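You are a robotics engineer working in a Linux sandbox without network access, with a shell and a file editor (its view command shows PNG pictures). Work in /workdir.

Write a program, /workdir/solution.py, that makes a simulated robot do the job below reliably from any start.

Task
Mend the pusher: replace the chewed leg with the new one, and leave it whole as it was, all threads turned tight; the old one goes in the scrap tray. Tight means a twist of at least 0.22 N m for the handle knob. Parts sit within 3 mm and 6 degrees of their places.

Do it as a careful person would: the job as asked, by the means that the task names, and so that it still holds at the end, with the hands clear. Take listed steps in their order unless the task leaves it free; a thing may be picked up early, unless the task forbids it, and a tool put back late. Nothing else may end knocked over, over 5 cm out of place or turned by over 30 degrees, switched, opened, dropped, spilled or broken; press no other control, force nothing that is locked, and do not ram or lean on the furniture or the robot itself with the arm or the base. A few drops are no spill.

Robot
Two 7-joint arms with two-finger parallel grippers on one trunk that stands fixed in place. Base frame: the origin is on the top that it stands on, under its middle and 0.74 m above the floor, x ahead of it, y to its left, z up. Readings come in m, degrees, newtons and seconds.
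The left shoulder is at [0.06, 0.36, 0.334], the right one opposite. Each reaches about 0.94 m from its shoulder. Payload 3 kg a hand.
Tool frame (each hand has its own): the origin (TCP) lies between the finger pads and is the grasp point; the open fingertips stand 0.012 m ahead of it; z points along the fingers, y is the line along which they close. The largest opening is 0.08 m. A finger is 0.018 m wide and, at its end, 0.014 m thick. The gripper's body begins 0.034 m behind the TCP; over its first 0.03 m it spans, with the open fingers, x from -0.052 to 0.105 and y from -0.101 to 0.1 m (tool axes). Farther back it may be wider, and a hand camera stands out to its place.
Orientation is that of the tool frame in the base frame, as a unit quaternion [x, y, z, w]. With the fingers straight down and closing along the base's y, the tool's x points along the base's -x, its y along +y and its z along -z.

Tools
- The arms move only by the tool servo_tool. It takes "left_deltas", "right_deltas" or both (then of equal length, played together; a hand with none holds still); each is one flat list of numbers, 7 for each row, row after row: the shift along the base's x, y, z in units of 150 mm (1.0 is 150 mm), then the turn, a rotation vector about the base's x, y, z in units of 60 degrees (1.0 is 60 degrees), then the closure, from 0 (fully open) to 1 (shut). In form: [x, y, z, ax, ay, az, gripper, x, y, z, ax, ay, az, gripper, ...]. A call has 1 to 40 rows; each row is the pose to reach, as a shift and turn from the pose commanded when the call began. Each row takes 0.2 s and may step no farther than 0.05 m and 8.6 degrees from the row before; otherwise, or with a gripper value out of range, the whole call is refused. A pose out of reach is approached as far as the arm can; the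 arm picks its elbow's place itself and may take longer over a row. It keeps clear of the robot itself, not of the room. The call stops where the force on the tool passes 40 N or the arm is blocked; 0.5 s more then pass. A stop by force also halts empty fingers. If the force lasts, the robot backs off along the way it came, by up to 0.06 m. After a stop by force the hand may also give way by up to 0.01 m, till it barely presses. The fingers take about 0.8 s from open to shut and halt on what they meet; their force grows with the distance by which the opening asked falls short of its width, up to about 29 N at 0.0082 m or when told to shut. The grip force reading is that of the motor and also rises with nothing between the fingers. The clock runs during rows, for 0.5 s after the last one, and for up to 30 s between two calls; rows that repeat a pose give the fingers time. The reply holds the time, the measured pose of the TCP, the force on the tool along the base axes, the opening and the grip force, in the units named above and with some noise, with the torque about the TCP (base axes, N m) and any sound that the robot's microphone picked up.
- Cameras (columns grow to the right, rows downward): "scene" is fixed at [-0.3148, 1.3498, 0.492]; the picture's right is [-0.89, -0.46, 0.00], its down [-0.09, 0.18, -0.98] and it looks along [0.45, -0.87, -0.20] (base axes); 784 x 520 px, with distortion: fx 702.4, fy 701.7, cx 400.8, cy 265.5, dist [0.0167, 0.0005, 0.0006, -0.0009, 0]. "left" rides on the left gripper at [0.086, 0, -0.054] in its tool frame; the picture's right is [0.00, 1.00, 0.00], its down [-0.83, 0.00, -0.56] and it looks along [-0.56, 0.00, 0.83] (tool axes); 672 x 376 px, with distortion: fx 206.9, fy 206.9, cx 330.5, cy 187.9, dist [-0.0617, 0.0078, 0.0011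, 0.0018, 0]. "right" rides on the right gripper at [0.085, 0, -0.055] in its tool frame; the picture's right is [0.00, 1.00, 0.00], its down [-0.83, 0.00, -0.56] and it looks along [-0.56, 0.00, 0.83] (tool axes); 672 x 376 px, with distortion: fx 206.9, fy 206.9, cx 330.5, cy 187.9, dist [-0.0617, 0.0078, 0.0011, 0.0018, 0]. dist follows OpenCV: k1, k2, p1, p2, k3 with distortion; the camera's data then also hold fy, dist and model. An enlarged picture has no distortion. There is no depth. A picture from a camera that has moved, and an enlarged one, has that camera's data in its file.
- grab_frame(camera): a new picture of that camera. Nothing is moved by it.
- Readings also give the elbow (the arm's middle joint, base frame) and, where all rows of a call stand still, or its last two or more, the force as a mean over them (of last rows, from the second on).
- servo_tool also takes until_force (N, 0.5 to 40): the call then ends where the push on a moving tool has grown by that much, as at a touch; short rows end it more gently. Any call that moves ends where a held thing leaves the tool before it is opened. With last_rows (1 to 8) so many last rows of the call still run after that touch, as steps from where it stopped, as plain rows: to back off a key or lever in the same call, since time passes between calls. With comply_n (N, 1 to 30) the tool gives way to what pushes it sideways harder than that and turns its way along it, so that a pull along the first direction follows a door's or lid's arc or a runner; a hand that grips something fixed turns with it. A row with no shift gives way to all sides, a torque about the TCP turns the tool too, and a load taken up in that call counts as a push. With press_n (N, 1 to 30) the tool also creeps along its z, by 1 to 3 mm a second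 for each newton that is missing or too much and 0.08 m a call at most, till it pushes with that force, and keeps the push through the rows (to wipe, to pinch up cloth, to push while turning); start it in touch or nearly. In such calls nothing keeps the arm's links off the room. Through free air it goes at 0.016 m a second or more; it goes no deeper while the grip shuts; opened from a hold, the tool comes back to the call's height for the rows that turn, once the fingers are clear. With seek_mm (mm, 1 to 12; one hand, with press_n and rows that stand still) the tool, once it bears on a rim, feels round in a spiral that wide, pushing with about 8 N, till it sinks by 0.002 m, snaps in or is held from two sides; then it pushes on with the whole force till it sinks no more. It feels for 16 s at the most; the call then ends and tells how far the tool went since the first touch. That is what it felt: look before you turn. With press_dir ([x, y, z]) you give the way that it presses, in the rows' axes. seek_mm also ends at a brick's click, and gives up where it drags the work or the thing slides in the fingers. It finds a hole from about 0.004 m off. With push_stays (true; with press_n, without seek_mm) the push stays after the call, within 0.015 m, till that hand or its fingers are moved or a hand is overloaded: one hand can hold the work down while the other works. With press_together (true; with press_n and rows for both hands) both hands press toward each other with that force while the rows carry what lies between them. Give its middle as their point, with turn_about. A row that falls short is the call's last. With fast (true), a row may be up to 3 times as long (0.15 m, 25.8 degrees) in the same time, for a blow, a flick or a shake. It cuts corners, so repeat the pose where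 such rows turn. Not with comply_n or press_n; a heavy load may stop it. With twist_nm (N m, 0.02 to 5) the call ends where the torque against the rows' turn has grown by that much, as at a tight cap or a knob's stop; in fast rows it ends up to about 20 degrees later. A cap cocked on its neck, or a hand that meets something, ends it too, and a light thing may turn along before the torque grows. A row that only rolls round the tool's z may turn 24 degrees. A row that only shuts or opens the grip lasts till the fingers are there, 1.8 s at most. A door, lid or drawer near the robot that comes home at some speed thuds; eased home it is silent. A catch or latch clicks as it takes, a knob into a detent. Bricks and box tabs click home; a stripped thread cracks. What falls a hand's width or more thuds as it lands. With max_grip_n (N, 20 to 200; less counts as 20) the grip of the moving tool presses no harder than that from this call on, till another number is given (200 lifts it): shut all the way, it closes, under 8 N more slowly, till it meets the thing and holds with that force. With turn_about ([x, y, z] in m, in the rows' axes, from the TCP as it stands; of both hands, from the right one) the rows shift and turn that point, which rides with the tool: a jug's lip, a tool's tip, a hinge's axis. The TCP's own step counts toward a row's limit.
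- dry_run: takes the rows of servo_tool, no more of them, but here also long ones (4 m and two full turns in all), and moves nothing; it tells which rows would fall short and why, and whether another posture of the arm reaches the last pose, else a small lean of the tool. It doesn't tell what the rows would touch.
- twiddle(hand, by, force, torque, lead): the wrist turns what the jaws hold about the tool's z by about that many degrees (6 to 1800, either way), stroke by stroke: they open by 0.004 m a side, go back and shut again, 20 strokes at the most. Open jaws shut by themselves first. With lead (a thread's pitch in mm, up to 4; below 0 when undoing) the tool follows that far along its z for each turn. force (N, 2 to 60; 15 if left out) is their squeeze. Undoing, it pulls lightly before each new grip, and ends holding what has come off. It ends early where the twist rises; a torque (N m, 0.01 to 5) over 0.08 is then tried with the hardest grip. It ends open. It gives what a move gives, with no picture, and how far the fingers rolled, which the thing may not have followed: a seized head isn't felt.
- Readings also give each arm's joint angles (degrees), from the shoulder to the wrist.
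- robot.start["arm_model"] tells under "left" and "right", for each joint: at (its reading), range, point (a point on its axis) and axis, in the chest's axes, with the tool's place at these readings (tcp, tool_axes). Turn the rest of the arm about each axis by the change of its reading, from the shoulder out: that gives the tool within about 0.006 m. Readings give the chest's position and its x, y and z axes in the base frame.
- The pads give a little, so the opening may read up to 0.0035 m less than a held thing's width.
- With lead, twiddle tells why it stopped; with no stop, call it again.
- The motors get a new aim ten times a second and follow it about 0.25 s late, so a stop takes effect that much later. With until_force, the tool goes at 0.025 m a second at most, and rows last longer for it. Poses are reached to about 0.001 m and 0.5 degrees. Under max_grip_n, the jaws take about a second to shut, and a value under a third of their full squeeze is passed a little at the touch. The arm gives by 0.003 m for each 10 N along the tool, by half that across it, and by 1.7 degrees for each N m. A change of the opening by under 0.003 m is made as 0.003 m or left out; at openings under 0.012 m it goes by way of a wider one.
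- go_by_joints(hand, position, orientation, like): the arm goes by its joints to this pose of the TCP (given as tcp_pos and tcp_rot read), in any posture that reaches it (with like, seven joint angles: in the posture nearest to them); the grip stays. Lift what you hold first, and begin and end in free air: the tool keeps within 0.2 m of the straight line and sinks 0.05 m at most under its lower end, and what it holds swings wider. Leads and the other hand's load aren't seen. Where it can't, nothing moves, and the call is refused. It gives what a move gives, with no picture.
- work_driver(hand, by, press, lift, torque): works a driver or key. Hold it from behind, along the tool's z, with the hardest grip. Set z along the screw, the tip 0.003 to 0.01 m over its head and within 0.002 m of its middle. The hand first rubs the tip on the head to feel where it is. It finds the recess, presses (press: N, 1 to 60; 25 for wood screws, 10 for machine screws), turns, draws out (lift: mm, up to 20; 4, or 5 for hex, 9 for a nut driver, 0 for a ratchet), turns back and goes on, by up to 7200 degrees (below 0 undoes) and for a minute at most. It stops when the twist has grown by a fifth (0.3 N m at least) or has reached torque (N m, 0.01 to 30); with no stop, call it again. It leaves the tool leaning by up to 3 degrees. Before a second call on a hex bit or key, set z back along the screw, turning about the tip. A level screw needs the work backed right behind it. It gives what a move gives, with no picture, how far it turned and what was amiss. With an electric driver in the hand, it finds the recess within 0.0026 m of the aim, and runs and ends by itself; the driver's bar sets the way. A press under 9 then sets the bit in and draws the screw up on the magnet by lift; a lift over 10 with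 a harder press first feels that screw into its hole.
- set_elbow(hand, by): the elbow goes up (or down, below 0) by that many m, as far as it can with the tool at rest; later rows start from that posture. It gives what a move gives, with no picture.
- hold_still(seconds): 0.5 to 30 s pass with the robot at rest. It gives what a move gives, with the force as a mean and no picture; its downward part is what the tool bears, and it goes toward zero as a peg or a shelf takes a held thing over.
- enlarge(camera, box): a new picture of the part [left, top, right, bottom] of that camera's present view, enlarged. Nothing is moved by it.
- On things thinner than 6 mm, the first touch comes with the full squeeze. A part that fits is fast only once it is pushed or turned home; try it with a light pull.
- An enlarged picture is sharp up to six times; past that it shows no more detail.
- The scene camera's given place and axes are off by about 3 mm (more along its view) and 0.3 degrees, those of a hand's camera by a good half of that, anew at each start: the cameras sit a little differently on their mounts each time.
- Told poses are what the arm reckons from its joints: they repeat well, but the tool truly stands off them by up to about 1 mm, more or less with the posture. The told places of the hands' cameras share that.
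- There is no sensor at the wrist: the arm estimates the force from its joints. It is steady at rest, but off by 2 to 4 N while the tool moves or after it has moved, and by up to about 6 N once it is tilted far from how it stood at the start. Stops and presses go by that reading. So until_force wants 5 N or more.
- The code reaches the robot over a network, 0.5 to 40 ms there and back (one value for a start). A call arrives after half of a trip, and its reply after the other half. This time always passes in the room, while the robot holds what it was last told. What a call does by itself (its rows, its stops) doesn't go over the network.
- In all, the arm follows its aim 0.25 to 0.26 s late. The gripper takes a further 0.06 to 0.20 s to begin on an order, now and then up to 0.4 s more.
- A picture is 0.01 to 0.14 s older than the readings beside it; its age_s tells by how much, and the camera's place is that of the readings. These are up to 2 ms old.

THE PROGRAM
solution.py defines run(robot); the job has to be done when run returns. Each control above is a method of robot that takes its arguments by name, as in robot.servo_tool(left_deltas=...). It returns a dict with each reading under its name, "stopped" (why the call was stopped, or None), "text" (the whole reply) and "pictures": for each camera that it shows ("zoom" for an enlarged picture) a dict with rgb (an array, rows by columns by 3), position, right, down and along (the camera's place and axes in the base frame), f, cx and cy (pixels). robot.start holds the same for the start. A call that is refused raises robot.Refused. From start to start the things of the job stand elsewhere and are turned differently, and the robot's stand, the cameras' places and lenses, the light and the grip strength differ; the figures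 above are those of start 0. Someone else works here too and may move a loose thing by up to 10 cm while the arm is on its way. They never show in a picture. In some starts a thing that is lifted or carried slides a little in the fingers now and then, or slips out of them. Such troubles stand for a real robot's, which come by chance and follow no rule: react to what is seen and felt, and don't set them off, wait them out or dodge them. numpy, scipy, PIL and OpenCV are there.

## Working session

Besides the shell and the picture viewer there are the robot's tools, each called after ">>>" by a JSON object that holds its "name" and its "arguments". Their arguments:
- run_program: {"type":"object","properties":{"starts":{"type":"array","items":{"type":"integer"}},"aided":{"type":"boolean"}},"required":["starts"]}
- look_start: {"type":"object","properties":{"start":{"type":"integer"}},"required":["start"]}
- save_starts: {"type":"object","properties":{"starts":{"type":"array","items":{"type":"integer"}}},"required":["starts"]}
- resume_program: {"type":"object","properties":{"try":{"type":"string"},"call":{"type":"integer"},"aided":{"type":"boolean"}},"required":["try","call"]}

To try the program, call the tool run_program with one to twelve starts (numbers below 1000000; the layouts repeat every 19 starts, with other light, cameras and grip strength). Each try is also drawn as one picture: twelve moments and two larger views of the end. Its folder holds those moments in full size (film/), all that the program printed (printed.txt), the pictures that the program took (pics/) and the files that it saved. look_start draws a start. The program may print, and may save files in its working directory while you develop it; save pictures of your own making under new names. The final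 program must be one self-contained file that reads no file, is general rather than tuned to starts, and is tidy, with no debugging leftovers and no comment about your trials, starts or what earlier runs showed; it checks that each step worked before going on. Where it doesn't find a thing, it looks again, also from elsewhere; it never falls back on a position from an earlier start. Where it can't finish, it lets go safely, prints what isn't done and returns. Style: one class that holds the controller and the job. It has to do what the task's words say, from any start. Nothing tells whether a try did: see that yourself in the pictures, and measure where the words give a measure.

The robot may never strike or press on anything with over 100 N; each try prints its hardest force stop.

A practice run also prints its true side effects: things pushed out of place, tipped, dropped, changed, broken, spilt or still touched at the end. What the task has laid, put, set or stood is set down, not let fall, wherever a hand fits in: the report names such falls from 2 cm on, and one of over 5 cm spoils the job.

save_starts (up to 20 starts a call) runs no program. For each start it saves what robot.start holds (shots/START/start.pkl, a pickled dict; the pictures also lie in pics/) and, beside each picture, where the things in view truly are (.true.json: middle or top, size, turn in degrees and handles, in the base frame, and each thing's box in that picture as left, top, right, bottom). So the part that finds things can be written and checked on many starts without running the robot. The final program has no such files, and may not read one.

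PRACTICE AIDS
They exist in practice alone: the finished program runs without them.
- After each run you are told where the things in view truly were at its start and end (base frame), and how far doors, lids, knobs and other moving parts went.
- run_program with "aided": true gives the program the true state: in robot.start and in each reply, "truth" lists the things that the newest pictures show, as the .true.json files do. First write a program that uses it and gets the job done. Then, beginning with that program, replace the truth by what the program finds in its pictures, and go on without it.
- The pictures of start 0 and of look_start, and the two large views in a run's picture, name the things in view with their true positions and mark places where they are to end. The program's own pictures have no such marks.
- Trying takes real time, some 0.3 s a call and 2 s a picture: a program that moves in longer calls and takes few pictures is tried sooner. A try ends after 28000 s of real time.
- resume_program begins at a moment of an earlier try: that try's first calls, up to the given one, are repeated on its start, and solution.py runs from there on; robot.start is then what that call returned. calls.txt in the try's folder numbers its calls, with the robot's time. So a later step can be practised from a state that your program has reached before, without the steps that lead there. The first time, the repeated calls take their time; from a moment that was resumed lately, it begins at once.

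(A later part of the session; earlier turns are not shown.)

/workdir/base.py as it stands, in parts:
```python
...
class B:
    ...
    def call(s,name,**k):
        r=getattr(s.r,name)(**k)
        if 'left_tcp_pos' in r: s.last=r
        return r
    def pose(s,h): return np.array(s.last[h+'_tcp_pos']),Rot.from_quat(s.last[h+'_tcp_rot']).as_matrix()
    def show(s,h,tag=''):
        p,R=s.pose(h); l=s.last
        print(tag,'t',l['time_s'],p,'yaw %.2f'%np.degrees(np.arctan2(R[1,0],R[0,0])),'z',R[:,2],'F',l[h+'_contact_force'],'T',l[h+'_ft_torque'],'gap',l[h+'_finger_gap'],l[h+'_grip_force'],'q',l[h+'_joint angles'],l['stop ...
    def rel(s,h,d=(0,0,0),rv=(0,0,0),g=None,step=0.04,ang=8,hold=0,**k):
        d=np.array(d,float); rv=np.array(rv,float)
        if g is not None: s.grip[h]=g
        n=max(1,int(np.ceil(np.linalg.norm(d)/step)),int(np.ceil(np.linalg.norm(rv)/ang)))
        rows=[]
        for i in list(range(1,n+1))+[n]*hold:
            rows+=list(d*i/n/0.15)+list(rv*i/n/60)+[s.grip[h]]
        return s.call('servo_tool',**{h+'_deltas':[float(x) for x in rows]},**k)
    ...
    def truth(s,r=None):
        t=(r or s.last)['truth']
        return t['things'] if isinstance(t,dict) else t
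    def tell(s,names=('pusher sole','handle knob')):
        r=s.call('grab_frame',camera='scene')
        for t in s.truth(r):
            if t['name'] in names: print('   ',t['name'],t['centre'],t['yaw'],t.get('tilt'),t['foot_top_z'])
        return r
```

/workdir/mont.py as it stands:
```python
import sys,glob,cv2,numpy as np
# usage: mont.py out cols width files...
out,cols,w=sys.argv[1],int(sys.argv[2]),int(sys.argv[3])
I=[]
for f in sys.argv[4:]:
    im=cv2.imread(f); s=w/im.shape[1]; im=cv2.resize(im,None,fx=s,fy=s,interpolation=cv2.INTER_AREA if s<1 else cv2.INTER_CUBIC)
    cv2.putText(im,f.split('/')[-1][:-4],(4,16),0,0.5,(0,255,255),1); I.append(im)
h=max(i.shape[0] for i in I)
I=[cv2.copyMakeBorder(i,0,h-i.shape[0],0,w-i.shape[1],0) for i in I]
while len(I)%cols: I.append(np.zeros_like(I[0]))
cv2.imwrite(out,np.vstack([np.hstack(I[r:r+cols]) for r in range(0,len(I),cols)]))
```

>>> {"name": "resume_program", "arguments": {"try": "runs/005_start13", "call": 68, "aided": true}}

```text
start 13: the program ran to its end; ended at 224 s after 55 calls; force stops 0; side effects: pb leg worn is still touched; picture: runs/006_start13/film.png
truly, at the start (base frame, m): pusher sole middle [0.363, 0.052, 0.039], turned -132.0 degrees; leg middle [0.129, -0.098, 0.022], turned 168.0 degrees; leg middle [0.377, 0.04, 0.022], turned 48.0 degrees; riser middle [0.363, 0.052, 0.041], turned -132.0 degrees; pusher handle middle [0.363, 0.052, 0.092], turned -132.0 degrees; handle knob middle [0.429, 0.124, 0.076], turned -132.0 degrees; handle knob middle [0.297, -0.022, 0.076], turned -132.0 degrees; chewed leg middle [0.35, 0.063, 0.022], turned -132.0 degrees; scrap top [0.32, -0.352, 0.004], turned 94.0 degrees; pusher leaflet middle [0.58, 0.022, 0.133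], turned -90.0 degrees; scrap tray middle [0.32, -0.352, 0.015], turned 94.0 degrees; clamp knob middle [0.4, 0.352, 0.013], turned -70.0 degrees; clamp knob middle [0.4, 0.427, 0.013], turned -90.0 degrees
truly, at the end (base frame, m): pusher sole middle [0.362, 0.053, 0.039], turned -132.0 degrees; leg middle [0.376, 0.041, 0.022], turned 48.0 degrees; riser middle [0.423, -0.009, 0.013], turned -124.0 degrees; pusher handle middle [0.281, 0.126, 0.038], turned -132.0 degrees; handle knob middle [0.381, 0.249, 0.013], turned -32.0 degrees; handle knob middle [0.309, 0.208, 0.014], turned 21.0 degrees; chewed leg middle [0.348, 0.066, 0.052], turned -132.0 degrees; pusher leaflet middle [0.604, 0.019, 0.133], turned -90.0 degrees; clamp knob middle [0.4, 0.352, 0.013], turned -70.0 degrees; feather middle [0.308, 0.368, 0.008], turned -90.0 degrees; feather middle [0.225, 0.367, 0.008], turned -88.0 degrees; feather middle [0.309, 0.416, 0.008], turned -93.0 degrees; feather middle [0.226, 0.415, 0.008], turned -91.0 degrees; scrap tray middle [0.32, -0.352, 0.015], turned 94.0 degrees; clamp knob middle [0.4, 0.427, 0.013], turned -90.0 degrees; feather middle [0.308, 0.461, 0.008], turned -89.0 degrees
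.    ] [-0.4208 -0.1852 -0.3589]
   err [ 0.0691 -0.4569  0.    ] [ 0.2092  0.0924 -0.1058]
down t 197.9 [0.3373 0.0567 0.0636] yaw -132.35 z [-0.0047 -0.0043 -1.    ] F [-1.5, -0.2, -1.0] T [-0.03, -0.29, 0.04] gap 0.0126 31.9 q [68.0, 13.7, -16.9, 152.8, 17.6, 14.6, 82.0] stopped in row 7 (left hand): the force on the tool changed by as much as was asked; the commanded pose now lies on the row's line, as far along as the tool got
    pusher sole [0.363, 0.051, 0.039] -132.0 0 [0.0, 0.077]
    chewed leg [0.352, 0.065, 0.041] -132.0 0 [0.02, 0.063]
offset 0 -0.001
   err [-0.6431  0.4691  0.2   ] [ 0.2098  0.0924 -0.0009]
   err [ 0.5569 -0.6309  0.    ] [-0.2685 -0.2435  0.0014]
   err [0.2569 0.1691 0.4   ] [ 0.256  -0.0125 -0.0009]
down t 206.2 [0.3357 0.0555 0.0438] yaw -132.46 z [-0.0073 -0.0032 -1.    ] F [-1.0, -0.1, -0.1] T [-0.06, -0.04, 0.01] gap 0.0126 32.0 q [65.3, 17.5, -13.1, 151.7, 21.1, 12.2, 79.5] stopped in row 16 (left hand): the force on the tool changed by as much as was asked; the commanded pose now lies on the row's line, as far along as the tool got
    pusher sole [0.363, 0.052, 0.039] -132.0 0 [0.0, 0.077]
    chewed leg [0.35, 0.064, 0.022] -132.0 0 [0.0, 0.043]
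offset 0.002 0
   err [-0.4383  0.3137  0.4   ] [0. 0. 0.]
   err [-0.4383 -0.1863 -0.5   ] [-0.0919  0.2101  0.151 ]
   err [ 0.0617 -0.0863  0.    ] [-0.0462  0.1049 -0.    ]
down t 213.2 [0.3345 0.0536 0.0719] yaw -132.46 z [-0.0065 -0.0051 -1.    ] F [-1.0, 0.6, 0.9] T [-0.21, -0.01, 0.16] gap 0.0126 32.0 q [69.0, 12.1, -17.9, 153.0, 14.9, 16.0, 84.5] stopped in row 4 (left hand): the force on the tool changed by as much as was asked; the commanded pose now lies on the row's line, as far along as the tool got
    pusher sole [0.363, 0.053, 0.039] -132.0 0 [0.0, 0.077]
    chewed leg [0.349, 0.062, 0.05] -132.0 0 [0.028, 0.071]
offset 0 -0.002
   err [ 0.1137  0.0383 -0.4   ] [-0.0462  0.1049 -0.    ]
   err [-0.1863  0.3383  0.4   ] [ 0.1976 -0.163   0.1505]
   err [-0.0863  0.1383  0.2   ] [ 0.104   0.0457 -0.2565]
down t 221.0 [0.335  0.0568 0.0438] yaw -132.20 z [-0.0047 -0.0043 -1.    ] F [0.6, 1.1, 0.0] T [-0.15, 0.18, 0.0] gap 0.0126 31.5 q [64.7, 17.4, -12.7, 152.0, 20.9, 11.8, 80.0] stopped in row 16 (left hand): the force on the tool changed by as much as was asked; the commanded pose now lies on the row's line, as far along as the tool got
    pusher sole [0.363, 0.053, 0.039] -132.0 0 [0.0, 0.077]
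    chewed leg [0.349, 0.065, 0.022] -132.0 0 [0.0, 0.043]
```

```bash
cd /workdir; ls runs; d=$(ls -dt runs/* | head -1); cut -c1-200 $d/printed.txt; ls $d/pics | grep png | tr '\n' ' '
```

```text
002_start11
002_start13
002_start14
002_start4
003_start13
004_start13
005_start13
006_start13
   err [0.1174 0.4371 0.5   ] [-0.2559  0.0115  0.0983]
   err [-0.2826 -0.5629 -0.2   ] [ 0.4074 -0.0696  0.203 ]
   err [ 0.1174 -0.1629 -0.1   ] [-0.1514  0.0581 -0.3091]
   err [-0.1826  0.6371 -0.4   ] [-0.2561  0.0115 -0.053 ]
leg t 169.8 [0.3363 0.0556 0.044 ] yaw -132.46 z [-0.0073 -0.0032 -1.    ] F [-0.9, -0.8, 0.5] T [0.03, -0.09, 0.17] gap 0.0126 31.6 q [65.9, 17.6, -13.7, 151.6, 21.7, 12.3, 79.2] None
up t 172.9 [0.3359 0.0552 0.0699] yaw -132.46 z [-0.0073 -0.0032 -1.    ] F [-2.2, -0.5, -3.1] T [0.05, -0.21, -0.12] gap 0.0126 32.0 q [69.5, 12.5, -18.5, 152.9, 16.1, 15.9, 83.5] None
    pusher sole [0.364, 0.052, 0.039] -132.0 0 [0.0, 0.077]
    chewed leg [0.35, 0.064, 0.047] -132.0 0 [0.026, 0.069]
offset 0 0
   err [-0.3  0.5 -0.8] [0. 0. 0.]
   err [-0.3  0.3  0.7] [-0.0937  0.2093 -0.3608]
   err [ 0.2 -0.5 -0.2] [-0.0457  0.1053  0.151 ]
down t 180.6 [0.3365 0.0554 0.0438] yaw -132.46 z [-0.0055 -0.0024 -1.    ] F [-1.2, -0.1, 0.8] T [0.05, -0.2, 0.14] gap 0.0126 32.6 q [65.9, 17.6, -13.7, 151.6, 21.7, 12.1, 79.1] stopped in row 16 (l
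    pusher sole [0.364, 0.052, 0.039] -132.0 0 [0.0, 0.077]
    chewed leg [0.351, 0.064, 0.022] -132.0 0 [0.0, 0.043]
offset 0.001 0
   err [ 0.0309  0.5569 -0.3   ] [-0.0457  0.1053  0.151 ]
   err [-0.2691 -0.7431 -0.3   ] [ 0.242  -0.2688 -0.3612]
   err [ 0.5309 -0.2431 -0.1   ] [0.1058 0.0466 0.2555]
down t 190.2 [0.3357 0.055  0.0443] yaw -132.61 z [-0.0055 -0.0024 -1.    ] F [-0.3, 1.5, -1.3] T [-0.23, -0.07, 0.12] gap 0.0126 32.3 q [65.8, 17.6, -13.5, 151.7, 21.4, 12.0, 79.4] stopped in row 16 
    pusher sole [0.363, 0.051, 0.039] -132.0 0 [0.0, 0.077]
    chewed leg [0.35, 0.063, 0.022] -132.0 0 [0.0, 0.043]
offset -0.001 0
   err [ 0.2691 -0.2569 -0.2   ] [0.0591 0.1515 0.1505]
   err [0.0691 0.8431 0.    ] [-0.4208 -0.1852 -0.3589]
   err [ 0.0691 -0.4569  0.    ] [ 0.2092  0.0924 -0.1058]
down t 197.9 [0.3373 0.0567 0.0636] yaw -132.35 z [-0.0047 -0.0043 -1.    ] F [-1.5, -0.2, -1.0] T [-0.03, -0.29, 0.04] gap 0.0126 31.9 q [68.0, 13.7, -16.9, 152.8, 17.6, 14.6, 82.0] stopped in row 7 
    pusher sole [0.363, 0.051, 0.039] -132.0 0 [0.0, 0.077]
    chewed leg [0.352, 0.065, 0.041] -132.0 0 [0.02, 0.063]
offset 0 -0.001
   err [-0.6431  0.4691  0.2   ] [ 0.2098  0.0924 -0.0009]
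   err [ 0.5569 -0.6309  0.    ] [-0.2685 -0.2435  0.0014]
   err [0.2569 0.1691 0.4   ] [ 0.256  -0.0125 -0.0009]
down t 206.2 [0.3357 0.0555 0.0438] yaw -132.46 z [-0.0073 -0.0032 -1.    ] F [-1.0, -0.1, -0.1] T [-0.06, -0.04, 0.01] gap 0.0126 32.0 q [65.3, 17.5, -13.1, 151.7, 21.1, 12.2, 79.5] stopped in row 16
    pusher sole [0.363, 0.052, 0.039] -132.0 0 [0.0, 0.077]
    chewed leg [0.35, 0.064, 0.022] -132.0 0 [0.0, 0.043]
offset 0.002 0
   err [-0.4383  0.3137  0.4   ] [0. 0. 0.]
   err [-0.4383 -0.1863 -0.5   ] [-0.0919  0.2101  0.151 ]
   err [ 0.0617 -0.0863  0.    ] [-0.0462  0.1049 -0.    ]
down t 213.2 [0.3345 0.0536 0.0719] yaw -132.46 z [-0.0065 -0.0051 -1.    ] F [-1.0, 0.6, 0.9] T [-0.21, -0.01, 0.16] gap 0.0126 32.0 q [69.0, 12.1, -17.9, 153.0, 14.9, 16.0, 84.5] stopped in row 4 (l
    pusher sole [0.363, 0.053, 0.039] -132.0 0 [0.0, 0.077]
    chewed leg [0.349, 0.062, 0.05] -132.0 0 [0.028, 0.071]
offset 0 -0.002
   err [ 0.1137  0.0383 -0.4   ] [-0.0462  0.1049 -0.    ]
   err [-0.1863  0.3383  0.4   ] [ 0.1976 -0.163   0.1505]
   err [-0.0863  0.1383  0.2   ] [ 0.104   0.0457 -0.2565]
down t 221.0 [0.335  0.0568 0.0438] yaw -132.20 z [-0.0047 -0.0043 -1.    ] F [0.6, 1.1, 0.0] T [-0.15, 0.18, 0.0] gap 0.0126 31.5 q [64.7, 17.4, -12.7, 152.0, 20.9, 11.8, 80.0] stopped in row 16 (lef
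    pusher sole [0.363, 0.053, 0.039] -132.0 0 [0.0, 0.077]
    chewed leg [0.349, 0.065, 0.022] -132.0 0 [0.0, 0.043]
092_scene.png 097_left.png 098_zoom.png 099_zoom.png 103_left.png 106_scene.png 107_left.png 108_zoom.png 110_left.png 111_zoom.png 112_zoom.png 117_scene.png 124_scene.png 130_scene.png 136_scene.png 142_scene.png 148_scene.png 
```

```bash
cd /workdir
p=runs/006_start13/pics; python3 mont.py tmp/a.png 2 672 $p/097_left.png $p/098_zoom.png $p/103_left.png $p/107_left.png $p/108_zoom.png $p/110_left.png $p/111_zoom.png $p/112_zoom.png
```

```text
(no output)
```

View /workdir/tmp/a.png

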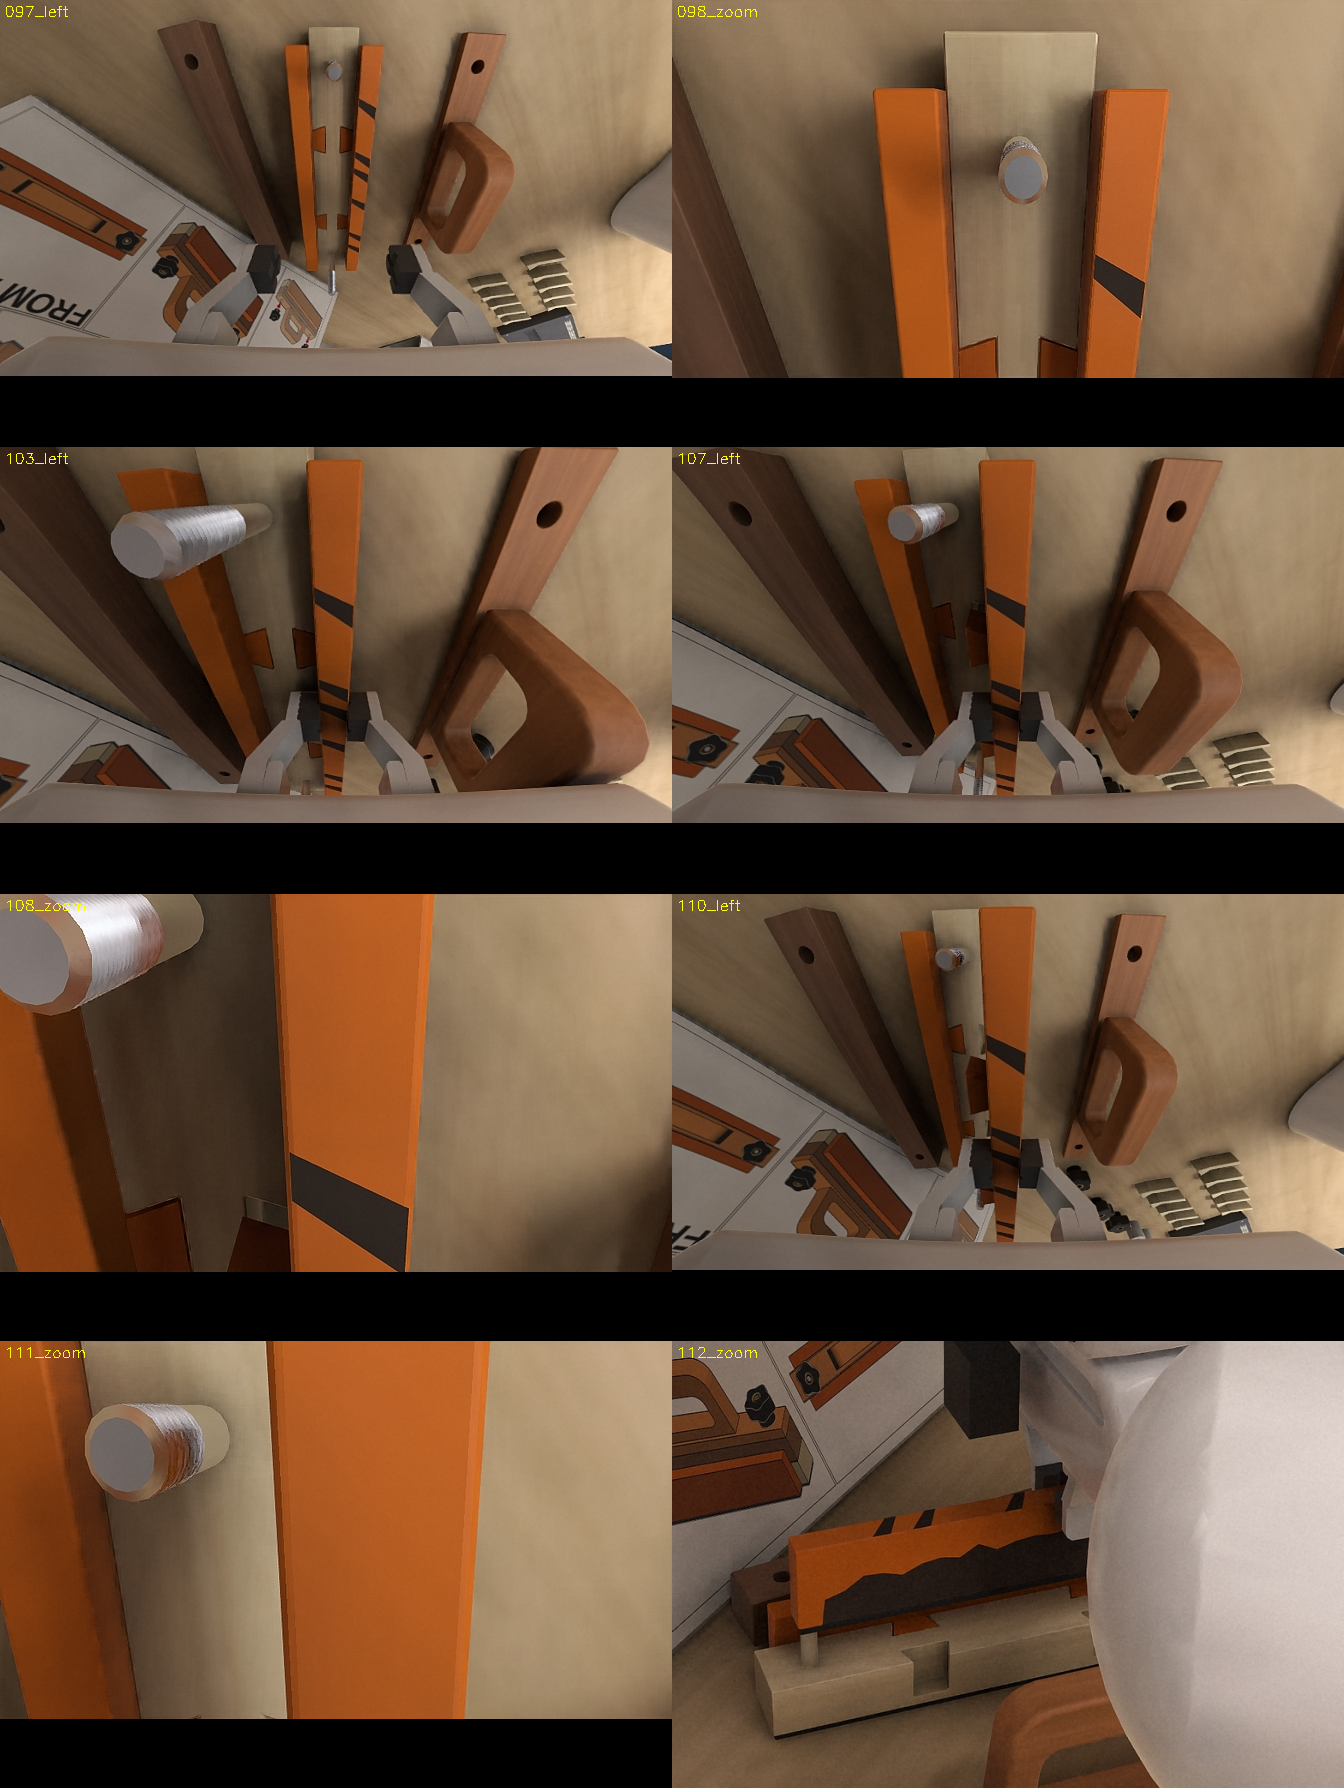

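```bash
cd /workdir; sed -n 12,20p runs/005_start13/calls.txt; cat > e5.py <<'E'
def rowsz(b,h,lst,**k):
    rows=[]
    for dz,a,g in lst: rows+=[0,0,dz/0.15,0,0,a/60,g]
    b.grip[h]=lst[-1][2]
    return b.call('servo_tool',**{h+'_deltas':[float(x) for x in rows]},**k)
def run(robot):
    b=B(robot); h='left'; b.grip['left']=1
    b.show(h)
    b.rel(h,(0,0,0.01)); b.rel(h,(0.001,0,0))
    b.rel(h,(0,0,-0.03),step=0.002,until_force=6); b.show(h,'touch'); b.tell()
    for i in range(10):
        r=rowsz(b,h,[(0,-24*j,1) for j in range(1,13)],twist_nm=0.15); b.show(h,'cw%d'%i)
        if r['stopped']: break
        if i<3 or i>5: b.tell()
        z=b.pose(h)[0][2]; dz=max(0.0985,z-0.001)-z
        rowsz(b,h,[(0,0,0.42)]+[(0,24*j,0.42) for j in range(1,13)]+[(dz+0.001,288,0.42),(dz+0.001,288,1),(dz,288,1)])
    b.tell()
    for i in range(14):
        r=rowsz(b,h,[(0,-2,1)]*3); b.show(h,'step')
        if i%3==2: b.tell()
    print(r['text'])
E
cat base.py e5.py > solution.py
```

```text
12 54.2 s grab_frame
13 58.0 s servo_tool
14 59.1 s servo_tool
15 59.1 s grab_frame
16 59.8 s servo_tool
17 61.6 s servo_tool
18 62.7 s servo_tool
19 64.9 s servo_tool
20 66.0 s servo_tool
```

>>> {"name": "resume_program", "arguments": {"try": "runs/005_start13", "call": 14, "aided": true}}

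```text
start 13: the program ran to its end; ended at 89 s after 27 calls; force stops 0; side effects: pb knob is still touched; picture: runs/007_start13/film.png
truly, at the start (base frame, m): pusher sole middle [0.363, 0.052, 0.039], turned -132.0 degrees; leg middle [0.129, -0.098, 0.022], turned 168.0 degrees; leg middle [0.377, 0.04, 0.022], turned 48.0 degrees; riser middle [0.363, 0.052, 0.041], turned -132.0 degrees; pusher handle middle [0.363, 0.052, 0.092], turned -132.0 degrees; handle knob middle [0.429, 0.124, 0.076], turned -132.0 degrees; handle knob middle [0.297, -0.022, 0.076], turned -132.0 degrees; chewed leg middle [0.35, 0.063, 0.022], turned -132.0 degrees; scrap top [0.32, -0.352, 0.004], turned 94.0 degrees; pusher leaflet middle [0.58, 0.022, 0.133], turned -90.0 degrees; scrap tray middle [0.32, -0.352, 0.015], turned 94.0 degrees; clamp knob middle [0.4, 0.352, 0.013], turned -70.0 degrees; clamp knob middle [0.4, 0.427, 0.013], turned -90.0 degrees
truly, at the end (base frame, m): pusher sole middle [0.364, 0.052, 0.039], turned -132.0 degrees; leg middle [0.377, 0.04, 0.022], turned 48.0 degrees; riser middle [0.364, 0.052, 0.041], turned -132.0 degrees; pusher handle middle [0.364, 0.052, 0.092], turned -132.0 degrees; handle knob middle [0.43, 0.125, 0.084], turned -13.0 degrees; handle knob middle [0.298, -0.022, 0.076], turned -132.0 degrees; chewed leg middle [0.351, 0.064, 0.022], turned -132.0 degrees; scrap top [0.32, -0.352, 0.004], turned 94.0 degrees; pusher leaflet middle [0.58, 0.022, 0.133], turned -90.0 degrees; clamp knob middle [0.4, 0.352, 0.013], turned -70.0 degrees; clamp knob middle [0.4, 0.427, 0.013], turned -90.0 degrees; scrap tray middle [0.32, -0.352, 0.015], turned 94.0 degrees; spacer middle [0.395,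 0.495, 0.014], turned -90.0 degrees; spacer middle [0.395, 0.555, 0.014], turned -90.0 degrees
3.4, 22.4, 11.2] None
step t 82.4 [0.4304 0.1256 0.1058] yaw 159.27 z [-0.0011 -0.0059 -1.    ] F [-1.9, 0.0, -1.1] T [-0.08, -0.19, -0.02] gap 0.0317 31.7 q [39.6, 8.1, -6.8, 149.4, 3.3, 22.4, 9.1] None
step t 83.5 [0.4305 0.1255 0.1058] yaw 157.52 z [-0.0016 -0.0078 -1.    ] F [-2.2, -0.9, 0.4] T [-0.06, -0.25, 0.02] gap 0.0317 31.9 q [39.3, 8.1, -6.5, 149.3, 3.3, 22.4, 7.4] None
    pusher sole [0.364, 0.052, 0.039] -132.0 0 [0.0, 0.077]
    handle knob [0.43, 0.125, 0.084] -3.0 0 [0.071, 0.096]
    handle knob [0.298, -0.022, 0.076] -132.0 0 [0.064, 0.089]
step t 84.7 [0.4305 0.1255 0.1058] yaw 155.51 z [-0.0013 -0.0059 -1.    ] F [-1.7, -1.2, 0.4] T [0.01, -0.12, 0.05] gap 0.0317 32.2 q [39.1, 8.1, -6.3, 149.3, 3.2, 22.5, 5.4] None
step t 85.8 [0.4305 0.1255 0.1058] yaw 153.51 z [-0.0014 -0.0058 -1.    ] F [-0.8, -0.5, 0.3] T [-0.09, -0.1, 0.01] gap 0.0317 31.7 q [38.8, 8.1, -6.0, 149.3, 3.1, 22.5, 3.5] None
step t 86.9 [0.4305 0.1254 0.1058] yaw 151.40 z [-0.0015 -0.0058 -1.    ] F [-0.7, 1.3, 0.5] T [-0.27, -0.09, 0.09] gap 0.0317 32.1 q [38.5, 8.1, -5.7, 149.3, 3.0, 22.5, 1.4] None
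    pusher sole [0.364, 0.052, 0.039] -132.0 0 [0.0, 0.077]
    handle knob [0.43, 0.125, 0.084] -9.0 0 [0.071, 0.096]
    handle knob [0.298, -0.022, 0.076] -132.0 0 [0.064, 0.089]
step t 88.0 [0.4305 0.1254 0.1058] yaw 149.40 z [-0.0016 -0.0058 -1.    ] F [-1.0, 0.5, 0.0] T [-0.05, -0.21, 0.13] gap 0.0317 31.6 q [38.2, 8.1, -5.5, 149.3, 2.9, 22.5, -0.5] None
step t 89.2 [0.4305 0.1254 0.1058] yaw 147.26 z [-0.0017 -0.0058 -1.    ] F [-1.2, -0.6, -0.3] T [0.0, -0.17, 0.1] gap 0.0317 31.9 q [37.9, 8.1, -5.2, 149.3, 2.8, 22.5, -2.5] None
time_s: 89.2
left_tcp_pos: [0.4305, 0.1254, 0.1058]
left_tcp_rot: [0.282, 0.96, -0.003, 0.0]
left_contact_force: [-1.2, -0.6, -0.3]
left_mean force: [-1.25, -0.43, -0.18]
left_ft_torque: [0.0, -0.17, 0.1]
left_finger_gap: 0.0317
left_grip_force: 31.9
left_joint angles: [37.9, 8.1, -5.2, 149.3, 2.8, 22.5, -2.5]
left_elbow: [0.164, 0.2879, 0.6349]
right_tcp_pos: [0.5687, -0.4284, 0.2803]
right_tcp_rot: [0.0, 1.0, 0.0, 0.0]
right_contact_force: [0.0, 2.0, 1.3]
right_mean force: [0.01, 1.98, 1.27]
right_ft_torque: [-0.29, -0.19, 0.02]
right_finger_gap: 0.08
right_grip_force: 0.1
right_joint angles: [-3.3, -2.4, -4.4, 129.5, -0.2, 52.9, -7.5]
right_elbow: [0.1289, -0.37, 0.6531]
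left joints allow a turn about the tool's z of: [250.0, -130.0]
chest position: [-0.0, 0.0001, 0.3339]
chest axes: [[1.0, 0.0, 0.0], [0.0, 1.0, 0.0], [0.0, 0.0, 1.0]]
```

```bash
cd /workdir; d=$(ls -dt runs/* | head -1); echo $d; grep -v '^left_\|^right_\|^chest' $d/printed.txt | sed 's/ q \[[^]]*\]//; s/ z \[[^]]*\]//' | cut -c1-210
```

```text
runs/007_start13
 t 59.1 [0.4287 0.1251 0.1195] yaw -114.34 F [-1.3, 0.4, -0.5] T [-0.19, -0.24, 0.05] gap 0.0318 32.4 None
touch t 63.7 [0.4295 0.1251 0.1057] yaw -114.34 F [-1.8, 2.0, 0.6] T [-0.12, -0.07, 0.12] gap 0.0317 31.8 stopped in row 13 (left hand): the force on the tool changed by as much as was asked; the commanded pose
    pusher sole [0.364, 0.053, 0.039] -132.0 0 [0.0, 0.077]
    handle knob [0.431, 0.126, 0.085] 14.0 0 [0.073, 0.098]
cw0 t 66.7 [0.4293 0.1248 0.1058] yaw -41.84 F [0.1, -1.3, -0.1] T [0.04, -0.02, 0.04] gap 0.0318 32.2 None
    pusher sole [0.364, 0.052, 0.039] -132.0 0 [0.0, 0.077]
    handle knob [0.429, 0.126, 0.085] 86.0 0 [0.073, 0.098]
    handle knob [0.298, -0.021, 0.076] -132.0 0 [0.064, 0.089]
cw1 t 73.3 [0.4305 0.1255 0.1059] yaw 175.41 F [-0.3, 0.4, 1.1] T [-0.03, -0.25, 0.1] gap 0.0317 31.6 stopped in row 4 (left hand): the torque grew by the amount asked; the commanded pose is now the measured on
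    pusher sole [0.364, 0.052, 0.039] -132.0 0 [0.0, 0.077]
    handle knob [0.43, 0.125, 0.084] 15.0 0 [0.071, 0.096]
    handle knob [0.298, -0.022, 0.077] -132.0 0 [0.064, 0.089]
step t 74.5 [0.4304 0.1256 0.1059] yaw 173.58 F [-1.3, 0.5, 0.1] T [-0.05, -0.29, 0.05] gap 0.0317 32.1 None
step t 75.6 [0.4303 0.1257 0.1059] yaw 171.51 F [-1.5, -0.5, -0.5] T [0.01, -0.16, 0.17] gap 0.0317 32.0 None
step t 76.7 [0.4303 0.1257 0.1059] yaw 169.67 F [-0.3, 0.0, -0.4] T [-0.11, -0.13, 0.07] gap 0.0317 32.0 None
    pusher sole [0.364, 0.052, 0.039] -132.0 0 [0.0, 0.077]
    handle knob [0.43, 0.125, 0.084] 9.0 0 [0.071, 0.096]
    handle knob [0.298, -0.022, 0.076] -132.0 0 [0.064, 0.089]
step t 77.9 [0.4304 0.1256 0.1058] yaw 167.48 F [-0.2, 0.0, -0.2] T [-0.01, -0.03, -0.07] gap 0.0317 32.0 None
step t 79.0 [0.4304 0.1256 0.1058] yaw 165.75 F [-1.0, 0.0, -0.4] T [-0.11, -0.14, 0.02] gap 0.0317 32.1 None
step t 80.1 [0.4304 0.1256 0.1058] yaw 163.45 F [0.0, -0.1, -0.7] T [-0.07, -0.11, 0.04] gap 0.0317 32.2 None
    pusher sole [0.364, 0.052, 0.039] -132.0 0 [0.0, 0.077]
    handle knob [0.43, 0.125, 0.084] 3.0 0 [0.071, 0.096]
    handle knob [0.298, -0.022, 0.076] -132.0 0 [0.064, 0.089]
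step t 81.3 [0.4304 0.1256 0.1058] yaw 161.47 F [-0.6, -0.3, -1.1] T [-0.05, -0.05, 0.05] gap 0.0317 32.0 None
step t 82.4 [0.4304 0.1256 0.1058] yaw 159.27 F [-1.9, 0.0, -1.1] T [-0.08, -0.19, -0.02] gap 0.0317 31.7 None
step t 83.5 [0.4305 0.1255 0.1058] yaw 157.52 F [-2.2, -0.9, 0.4] T [-0.06, -0.25, 0.02] gap 0.0317 31.9 None
    pusher sole [0.364, 0.052, 0.039] -132.0 0 [0.0, 0.077]
    handle knob [0.43, 0.125, 0.084] -3.0 0 [0.071, 0.096]
    handle knob [0.298, -0.022, 0.076] -132.0 0 [0.064, 0.089]
step t 84.7 [0.4305 0.1255 0.1058] yaw 155.51 F [-1.7, -1.2, 0.4] T [0.01, -0.12, 0.05] gap 0.0317 32.2 None
step t 85.8 [0.4305 0.1255 0.1058] yaw 153.51 F [-0.8, -0.5, 0.3] T [-0.09, -0.1, 0.01] gap 0.0317 31.7 None
step t 86.9 [0.4305 0.1254 0.1058] yaw 151.40 F [-0.7, 1.3, 0.5] T [-0.27, -0.09, 0.09] gap 0.0317 32.1 None
    pusher sole [0.364, 0.052, 0.039] -132.0 0 [0.0, 0.077]
    handle knob [0.43, 0.125, 0.084] -9.0 0 [0.071, 0.096]
    handle knob [0.298, -0.022, 0.076] -132.0 0 [0.064, 0.089]
step t 88.0 [0.4305 0.1254 0.1058] yaw 149.40 F [-1.0, 0.5, 0.0] T [-0.05, -0.21, 0.13] gap 0.0317 31.6 None
step t 89.2 [0.4305 0.1254 0.1058] yaw 147.26 F [-1.2, -0.6, -0.3] T [0.0, -0.17, 0.1] gap 0.0317 31.9 None
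time_s: 89.2
left joints allow a turn about the tool's z of: [250.0, -130.0]
```

```bash
cd /workdir
cat > e6.py <<'E'
def rowsz(b,h,lst,**k):
    rows=[]
    for dz,a,g in lst: rows+=[0,0,dz/0.15,0,0,a/60,g]
    b.grip[h]=lst[-1][2]
    return b.call('servo_tool',**{h+'_deltas':[float(x) for x in rows]},**k)
def tz(b,h,n=8):
    v=np.array([b.call('hold_still',seconds=0.5)[h+'_ft_torque'] for i in range(n)])
    return '%.3f+-%.3f'%(v[:,2].mean(),v[:,2].std())
def st(b,h,tag):
    r=b.call('grab_frame',camera='scene'); T=b.truth(r); p,R=b.pose(h)
    s=[t for t in T if t['name']=='pusher sole'][0]; k=[t for t in T if t['name']=='handle knob' and t['centre'][0]>0.38]
    print(tag,p,'yaw %.1f'%np.degrees(np.arctan2(R[1,0],R[0,0])),'sole',s['centre'][:2],s['yaw'],'knob',[(t['foot_top_z'][0],t['yaw']) for t in k])
def run(robot):
    b=B(robot); h='left'; b.grip['left']=1
    back=96
    for i in range(7):
        z=b.pose(h)[0][2]; dz=max(0.0980,z-0.0012)-z
        rowsz(b,h,[(0,0,0.42)]+[(0,back*j/12,0.42) for j in range(1,13)]+[(dz+0.001,back,0.42),(dz+0.001,back,1),(dz,back,1)])
        a=288 if i<6 else 150
        r=rowsz(b,h,[(0,-a*j/12,1) for j in range(1,13)],twist_nm=0.3); print(i,b.pose(h)[0],(r['stopped'] or '')[:50])
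        back=288
        if r['stopped']: break
    st(b,h,'near')
    for i in range(16):
        r=rowsz(b,h,[(0,-6,1)]*2); t=tz(b,h,5)
        if i%2: st(b,h,t)
        else: print(t)
E
cat base.py e6.py > solution.py
```

```text
(no output)
```

>>> {"name": "resume_program", "arguments": {"try": "runs/007_start13", "call": 41, "aided": true}}

```text
start 13: the program ran to its end; ended at 239 s after 119 calls; force stops 0; side effects: pb knob is still touched; picture: runs/008_start13/film.png
truly, at the start (base frame, m): pusher sole middle [0.363, 0.052, 0.039], turned -132.0 degrees; leg middle [0.129, -0.098, 0.022], turned 168.0 degrees; leg middle [0.377, 0.04, 0.022], turned 48.0 degrees; riser middle [0.363, 0.052, 0.041], turned -132.0 degrees; pusher handle middle [0.363, 0.052, 0.092], turned -132.0 degrees; handle knob middle [0.429, 0.124, 0.076], turned -132.0 degrees; handle knob middle [0.297, -0.022, 0.076], turned -132.0 degrees; chewed leg middle [0.35, 0.063, 0.022], turned -132.0 degrees; scrap top [0.32, -0.352, 0.004], turned 94.0 degrees; pusher leaflet middle [0.58, 0.022, 0.133], turned -90.0 degrees; scrap tray middle [0.32, -0.352, 0.015], turned 94.0 degrees; clamp knob middle [0.4, 0.352, 0.013], turned -70.0 degrees; clamp knob middle [0.4, 0.427, 0.013], turned -90.0 degrees
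truly, at the end (base frame, m): pusher sole middle [0.364, 0.053, 0.039], turned -133.0 degrees; leg middle [0.129, -0.098, 0.022], turned 168.0 degrees; leg middle [0.377, 0.041, 0.022], turned 47.0 degrees; riser middle [0.364, 0.053, 0.041], turned -133.0 degrees; pusher handle middle [0.364, 0.053, 0.092], turned -133.0 degrees; handle knob middle [0.43, 0.125, 0.077], turned 168.0 degrees; handle knob middle [0.297, -0.019, 0.076], turned -133.0 degrees; chewed leg middle [0.351, 0.065, 0.022], turned -133.0 degrees; scrap top [0.32, -0.352, 0.004], turned 94.0 degrees; pusher leaflet middle [0.58, 0.022, 0.133], turned -90.0 degrees; feather middle [0.308, 0.368, 0.008], turned -90.0 degrees; feather middle [0.309, 0.416, 0.008], turned -93.0 degrees; feather middle [0.225, 0.367, 0.008], turned -88.0 degrees; feather middle [0.226, 0.415, 0.008], turned -91.0 degrees; feather middle [0.308, 0.461, 0.008], turned -89.0 degrees; scrap tray middle [0.32, -0.352, 0.015], turned 94.0 degrees
0 [0.4305 0.1259 0.1039] 
1 [0.4305 0.1255 0.1032] 
2 [0.4303 0.1258 0.1018] 
3 [0.4302 0.1256 0.1008] 
4 [0.4302 0.1257 0.1001] 
5 [0.4308 0.1252 0.0986] 
6 [0.4301 0.125  0.0988] 
near [0.4301 0.125  0.0988] yaw 93.0 sole [0.364, 0.053] -133.0 knob [(0.065, -95.0)]
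0.008+-0.007
0.004+-0.008 [0.4301 0.1253 0.0988] yaw 81.2 sole [0.364, 0.053] -133.0 knob [(0.065, -107.0)]
0.090+-0.006
-0.076+-0.005 [0.4302 0.1253 0.0987] yaw 69.3 sole [0.364, 0.053] -133.0 knob [(0.064, -119.0)]
0.142+-0.004
0.046+-0.005 [0.4303 0.1254 0.0987] yaw 57.4 sole [0.364, 0.053] -133.0 knob [(0.064, -131.0)]
0.030+-0.006
-0.072+-0.007 [0.4302 0.1255 0.0985] yaw 45.5 sole [0.364, 0.053] -133.0 knob [(0.064, -143.0)]
0.104+-0.015
-0.056+-0.005 [0.4304 0.1255 0.0985] yaw 33.5 sole [0.364, 0.053] -133.0 knob [(0.064, -155.0)]
0.006+-0.005
-0.024+-0.010 [0.4305 0.1256 0.0984] yaw 21.4 sole [0.364, 0.053] -133.0 knob [(0.064, -167.0)]
0.072+-0.017
0.084+-0.005 [0.4306 0.1254 0.0984] yaw 9.4 sole [0.364, 0.053] -133.0 knob [(0.064, -179.0)]
-0.012+-0.007
-0.096+-0.005 [0.4307 0.1255 0.0983] yaw -2.6 sole [0.364, 0.053] -133.0 knob [(0.064, 168.0)]
```

```bash
cd /workdir; tail -2 runs/008_start13/calls.txt; python3 - <<'E'
s=open('e6.py').read()
s=s[:s.index('def run')]+'''
def run(robot):
    b=B(robot); h='left'; b.grip['left']=1
    for i in range(16):
        r=rowsz(b,h,[(0,-6,1)]*2); st(b,h,str(r[h+'_ft_torque'])+str(r[h+'_contact_force'])+str(r[h+'_finger_gap']))
'''
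open('e7.py','w').write(s)
E
cat base.py e7.py > solution.py
```

```text
159 239.4 s hold_still
160 239.4 s grab_frame
```

>>> {"name": "resume_program", "arguments": {"try": "runs/008_start13", "call": 160, "aided": true}}

```text
start 13: the program ran to its end; ended at 255 s after 32 calls; force stops 0; side effects: pb knob is still touched; picture: runs/009_start13/film.png
truly, at the start (base frame, m): pusher sole middle [0.363, 0.052, 0.039], turned -132.0 degrees; leg middle [0.129, -0.098, 0.022], turned 168.0 degrees; leg middle [0.377, 0.04, 0.022], turned 48.0 degrees; riser middle [0.363, 0.052, 0.041], turned -132.0 degrees; pusher handle middle [0.363, 0.052, 0.092], turned -132.0 degrees; handle knob middle [0.429, 0.124, 0.076], turned -132.0 degrees; handle knob middle [0.297, -0.022, 0.076], turned -132.0 degrees; chewed leg middle [0.35, 0.063, 0.022], turned -132.0 degrees; scrap top [0.32, -0.352, 0.004], turned 94.0 degrees; pusher leaflet middle [0.58, 0.022, 0.133], turned -90.0 degrees; scrap tray middle [0.32, -0.352, 0.015], turned 94.0 degrees; clamp knob middle [0.4, 0.352, 0.013], turned -70.0 degrees; clamp knob middle [0.4, 0.427, 0.013], turned -90.0 degrees
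truly, at the end (base frame, m): pusher sole middle [0.363, 0.053, 0.039], turned -133.0 degrees; leg middle [0.129, -0.098, 0.022], turned 168.0 degrees; riser middle [0.363, 0.053, 0.041], turned -133.0 degrees; pusher handle middle [0.363, 0.053, 0.092], turned -133.0 degrees; handle knob middle [0.43, 0.126, 0.076], turned 73.0 degrees; handle knob middle [0.296, -0.019, 0.076], turned -133.0 degrees; chewed leg middle [0.35, 0.065, 0.022], turned -133.0 degrees; pusher leaflet middle [0.58, 0.022, 0.133], turned -90.0 degrees; scrap tray middle [0.32, -0.352, 0.015], turned 94.0 degrees
[0.14, 0.08, -0.01][1.4, 0.0, -0.4]0.0323 [0.4308 0.1256 0.0985] yaw -8.8 sole [0.364, 0.053] -133.0 knob [(0.064, 162.0)]
[0.14, -0.13, 0.08][2.2, 0.2, 0.5]0.0323 [0.4307 0.1256 0.0985] yaw -14.4 sole [0.364, 0.053] -133.0 knob [(0.064, 157.0)]
[0.09, -0.17, -0.07][-0.5, -2.0, 0.0]0.0323 [0.4307 0.1254 0.0985] yaw -20.5 sole [0.364, 0.053] -133.0 knob [(0.064, 151.0)]
[0.05, -0.29, -0.14][-1.9, -0.9, 0.4]0.0323 [0.4307 0.1254 0.0985] yaw -26.8 sole [0.364, 0.053] -133.0 knob [(0.064, 144.0)]
[0.04, -0.21, 0.09][-2.6, -0.8, -0.6]0.0323 [0.4307 0.1254 0.0984] yaw -32.5 sole [0.364, 0.053] -133.0 knob [(0.064, 138.0)]
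[-0.24, -0.05, 0.2][-1.8, 1.3, 0.8]0.0323 [0.4308 0.1254 0.0984] yaw -38.6 sole [0.364, 0.053] -133.0 knob [(0.064, 132.0)]
[-0.03, -0.23, -0.15][-3.0, 0.2, 1.7]0.0323 [0.4308 0.1253 0.0984] yaw -44.5 sole [0.364, 0.053] -133.0 knob [(0.064, 126.0)]
[-0.19, -0.41, -0.08][-3.5, 1.2, 1.3]0.0323 [0.4308 0.1253 0.0984] yaw -50.3 sole [0.364, 0.053] -133.0 knob [(0.064, 121.0)]
[-0.18, -0.17, -0.12][-1.9, 0.1, 0.5]0.0323 [0.4308 0.1253 0.0983] yaw -56.4 sole [0.364, 0.053] -133.0 knob [(0.064, 115.0)]
[-0.24, -0.2, -0.1][-1.2, 0.5, -0.6]0.0323 [0.4308 0.1253 0.0983] yaw -62.8 sole [0.364, 0.053] -133.0 knob [(0.064, 108.0)]
[-0.06, -0.13, -0.12][-1.1, 0.6, -1.0]0.0323 [0.4308 0.1253 0.0983] yaw -68.7 sole [0.364, 0.053] -133.0 knob [(0.064, 102.0)]
[0.03, -0.07, 0.04][-0.7, 1.7, 0.2]0.0323 [0.4305 0.1254 0.0983] yaw -74.6 sole [0.363, 0.053] -133.0 knob [(0.064, 96.0)]
[-0.19, -0.11, -0.03][0.4, 1.4, -1.5]0.0323 [0.4305 0.1252 0.0982] yaw -80.5 sole [0.363, 0.053] -133.0 knob [(0.064, 90.0)]
[-0.19, -0.06, 0.05][-0.2, 1.4, 1.7]0.0323 [0.4304 0.1253 0.0982] yaw -86.6 sole [0.363, 0.053] -133.0 knob [(0.064, 84.0)]
[-0.12, -0.07, 0.1][-0.1, 1.3, 1.0]0.0323 [0.4305 0.1251 0.098 ] yaw -92.3 sole [0.363, 0.053] -133.0 knob [(0.064, 79.0)]
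[-0.06, -0.04, 0.18][-0.8, -0.7, 0.6]0.0323 [0.4304 0.1253 0.0979] yaw -98.2 sole [0.363, 0.053] -133.0 knob [(0.064, 73.0)]
```

```bash
cd /workdir; python3 - <<'E'
s=open('e6.py').read()
s=s[:s.index('def run')]+'''
def run(robot):
    b=B(robot); h='left'; b.grip['left']=1
    r=rowsz(b,h,[(0,-16*j,1) for j in range(1,7)])
    back=324
    rowsz(b,h,[(0,0,0.42)]+[(0,back*j/14,0.42) for j in range(1,15)]+[(0,back,1),(0,back,1)])
    st(b,h,'regrip')
    for i in range(36):
        r=rowsz(b,h,[(0,-8,1)]*2); t=str(r[h+'_ft_torque'][2])+str(r[h+'_contact_force'])+str(r[h+'_finger_gap'])
        if i%3==2: st(b,h,t)
        else: print(t)
        if len(r['text'].split('sound'))>1: print(r['text'][r['text'].index('sound')-20:][:100])
'''
open('e7.py','w').write(s)
E
cat base.py e7.py > solution.py
```

```text
(no output)
```

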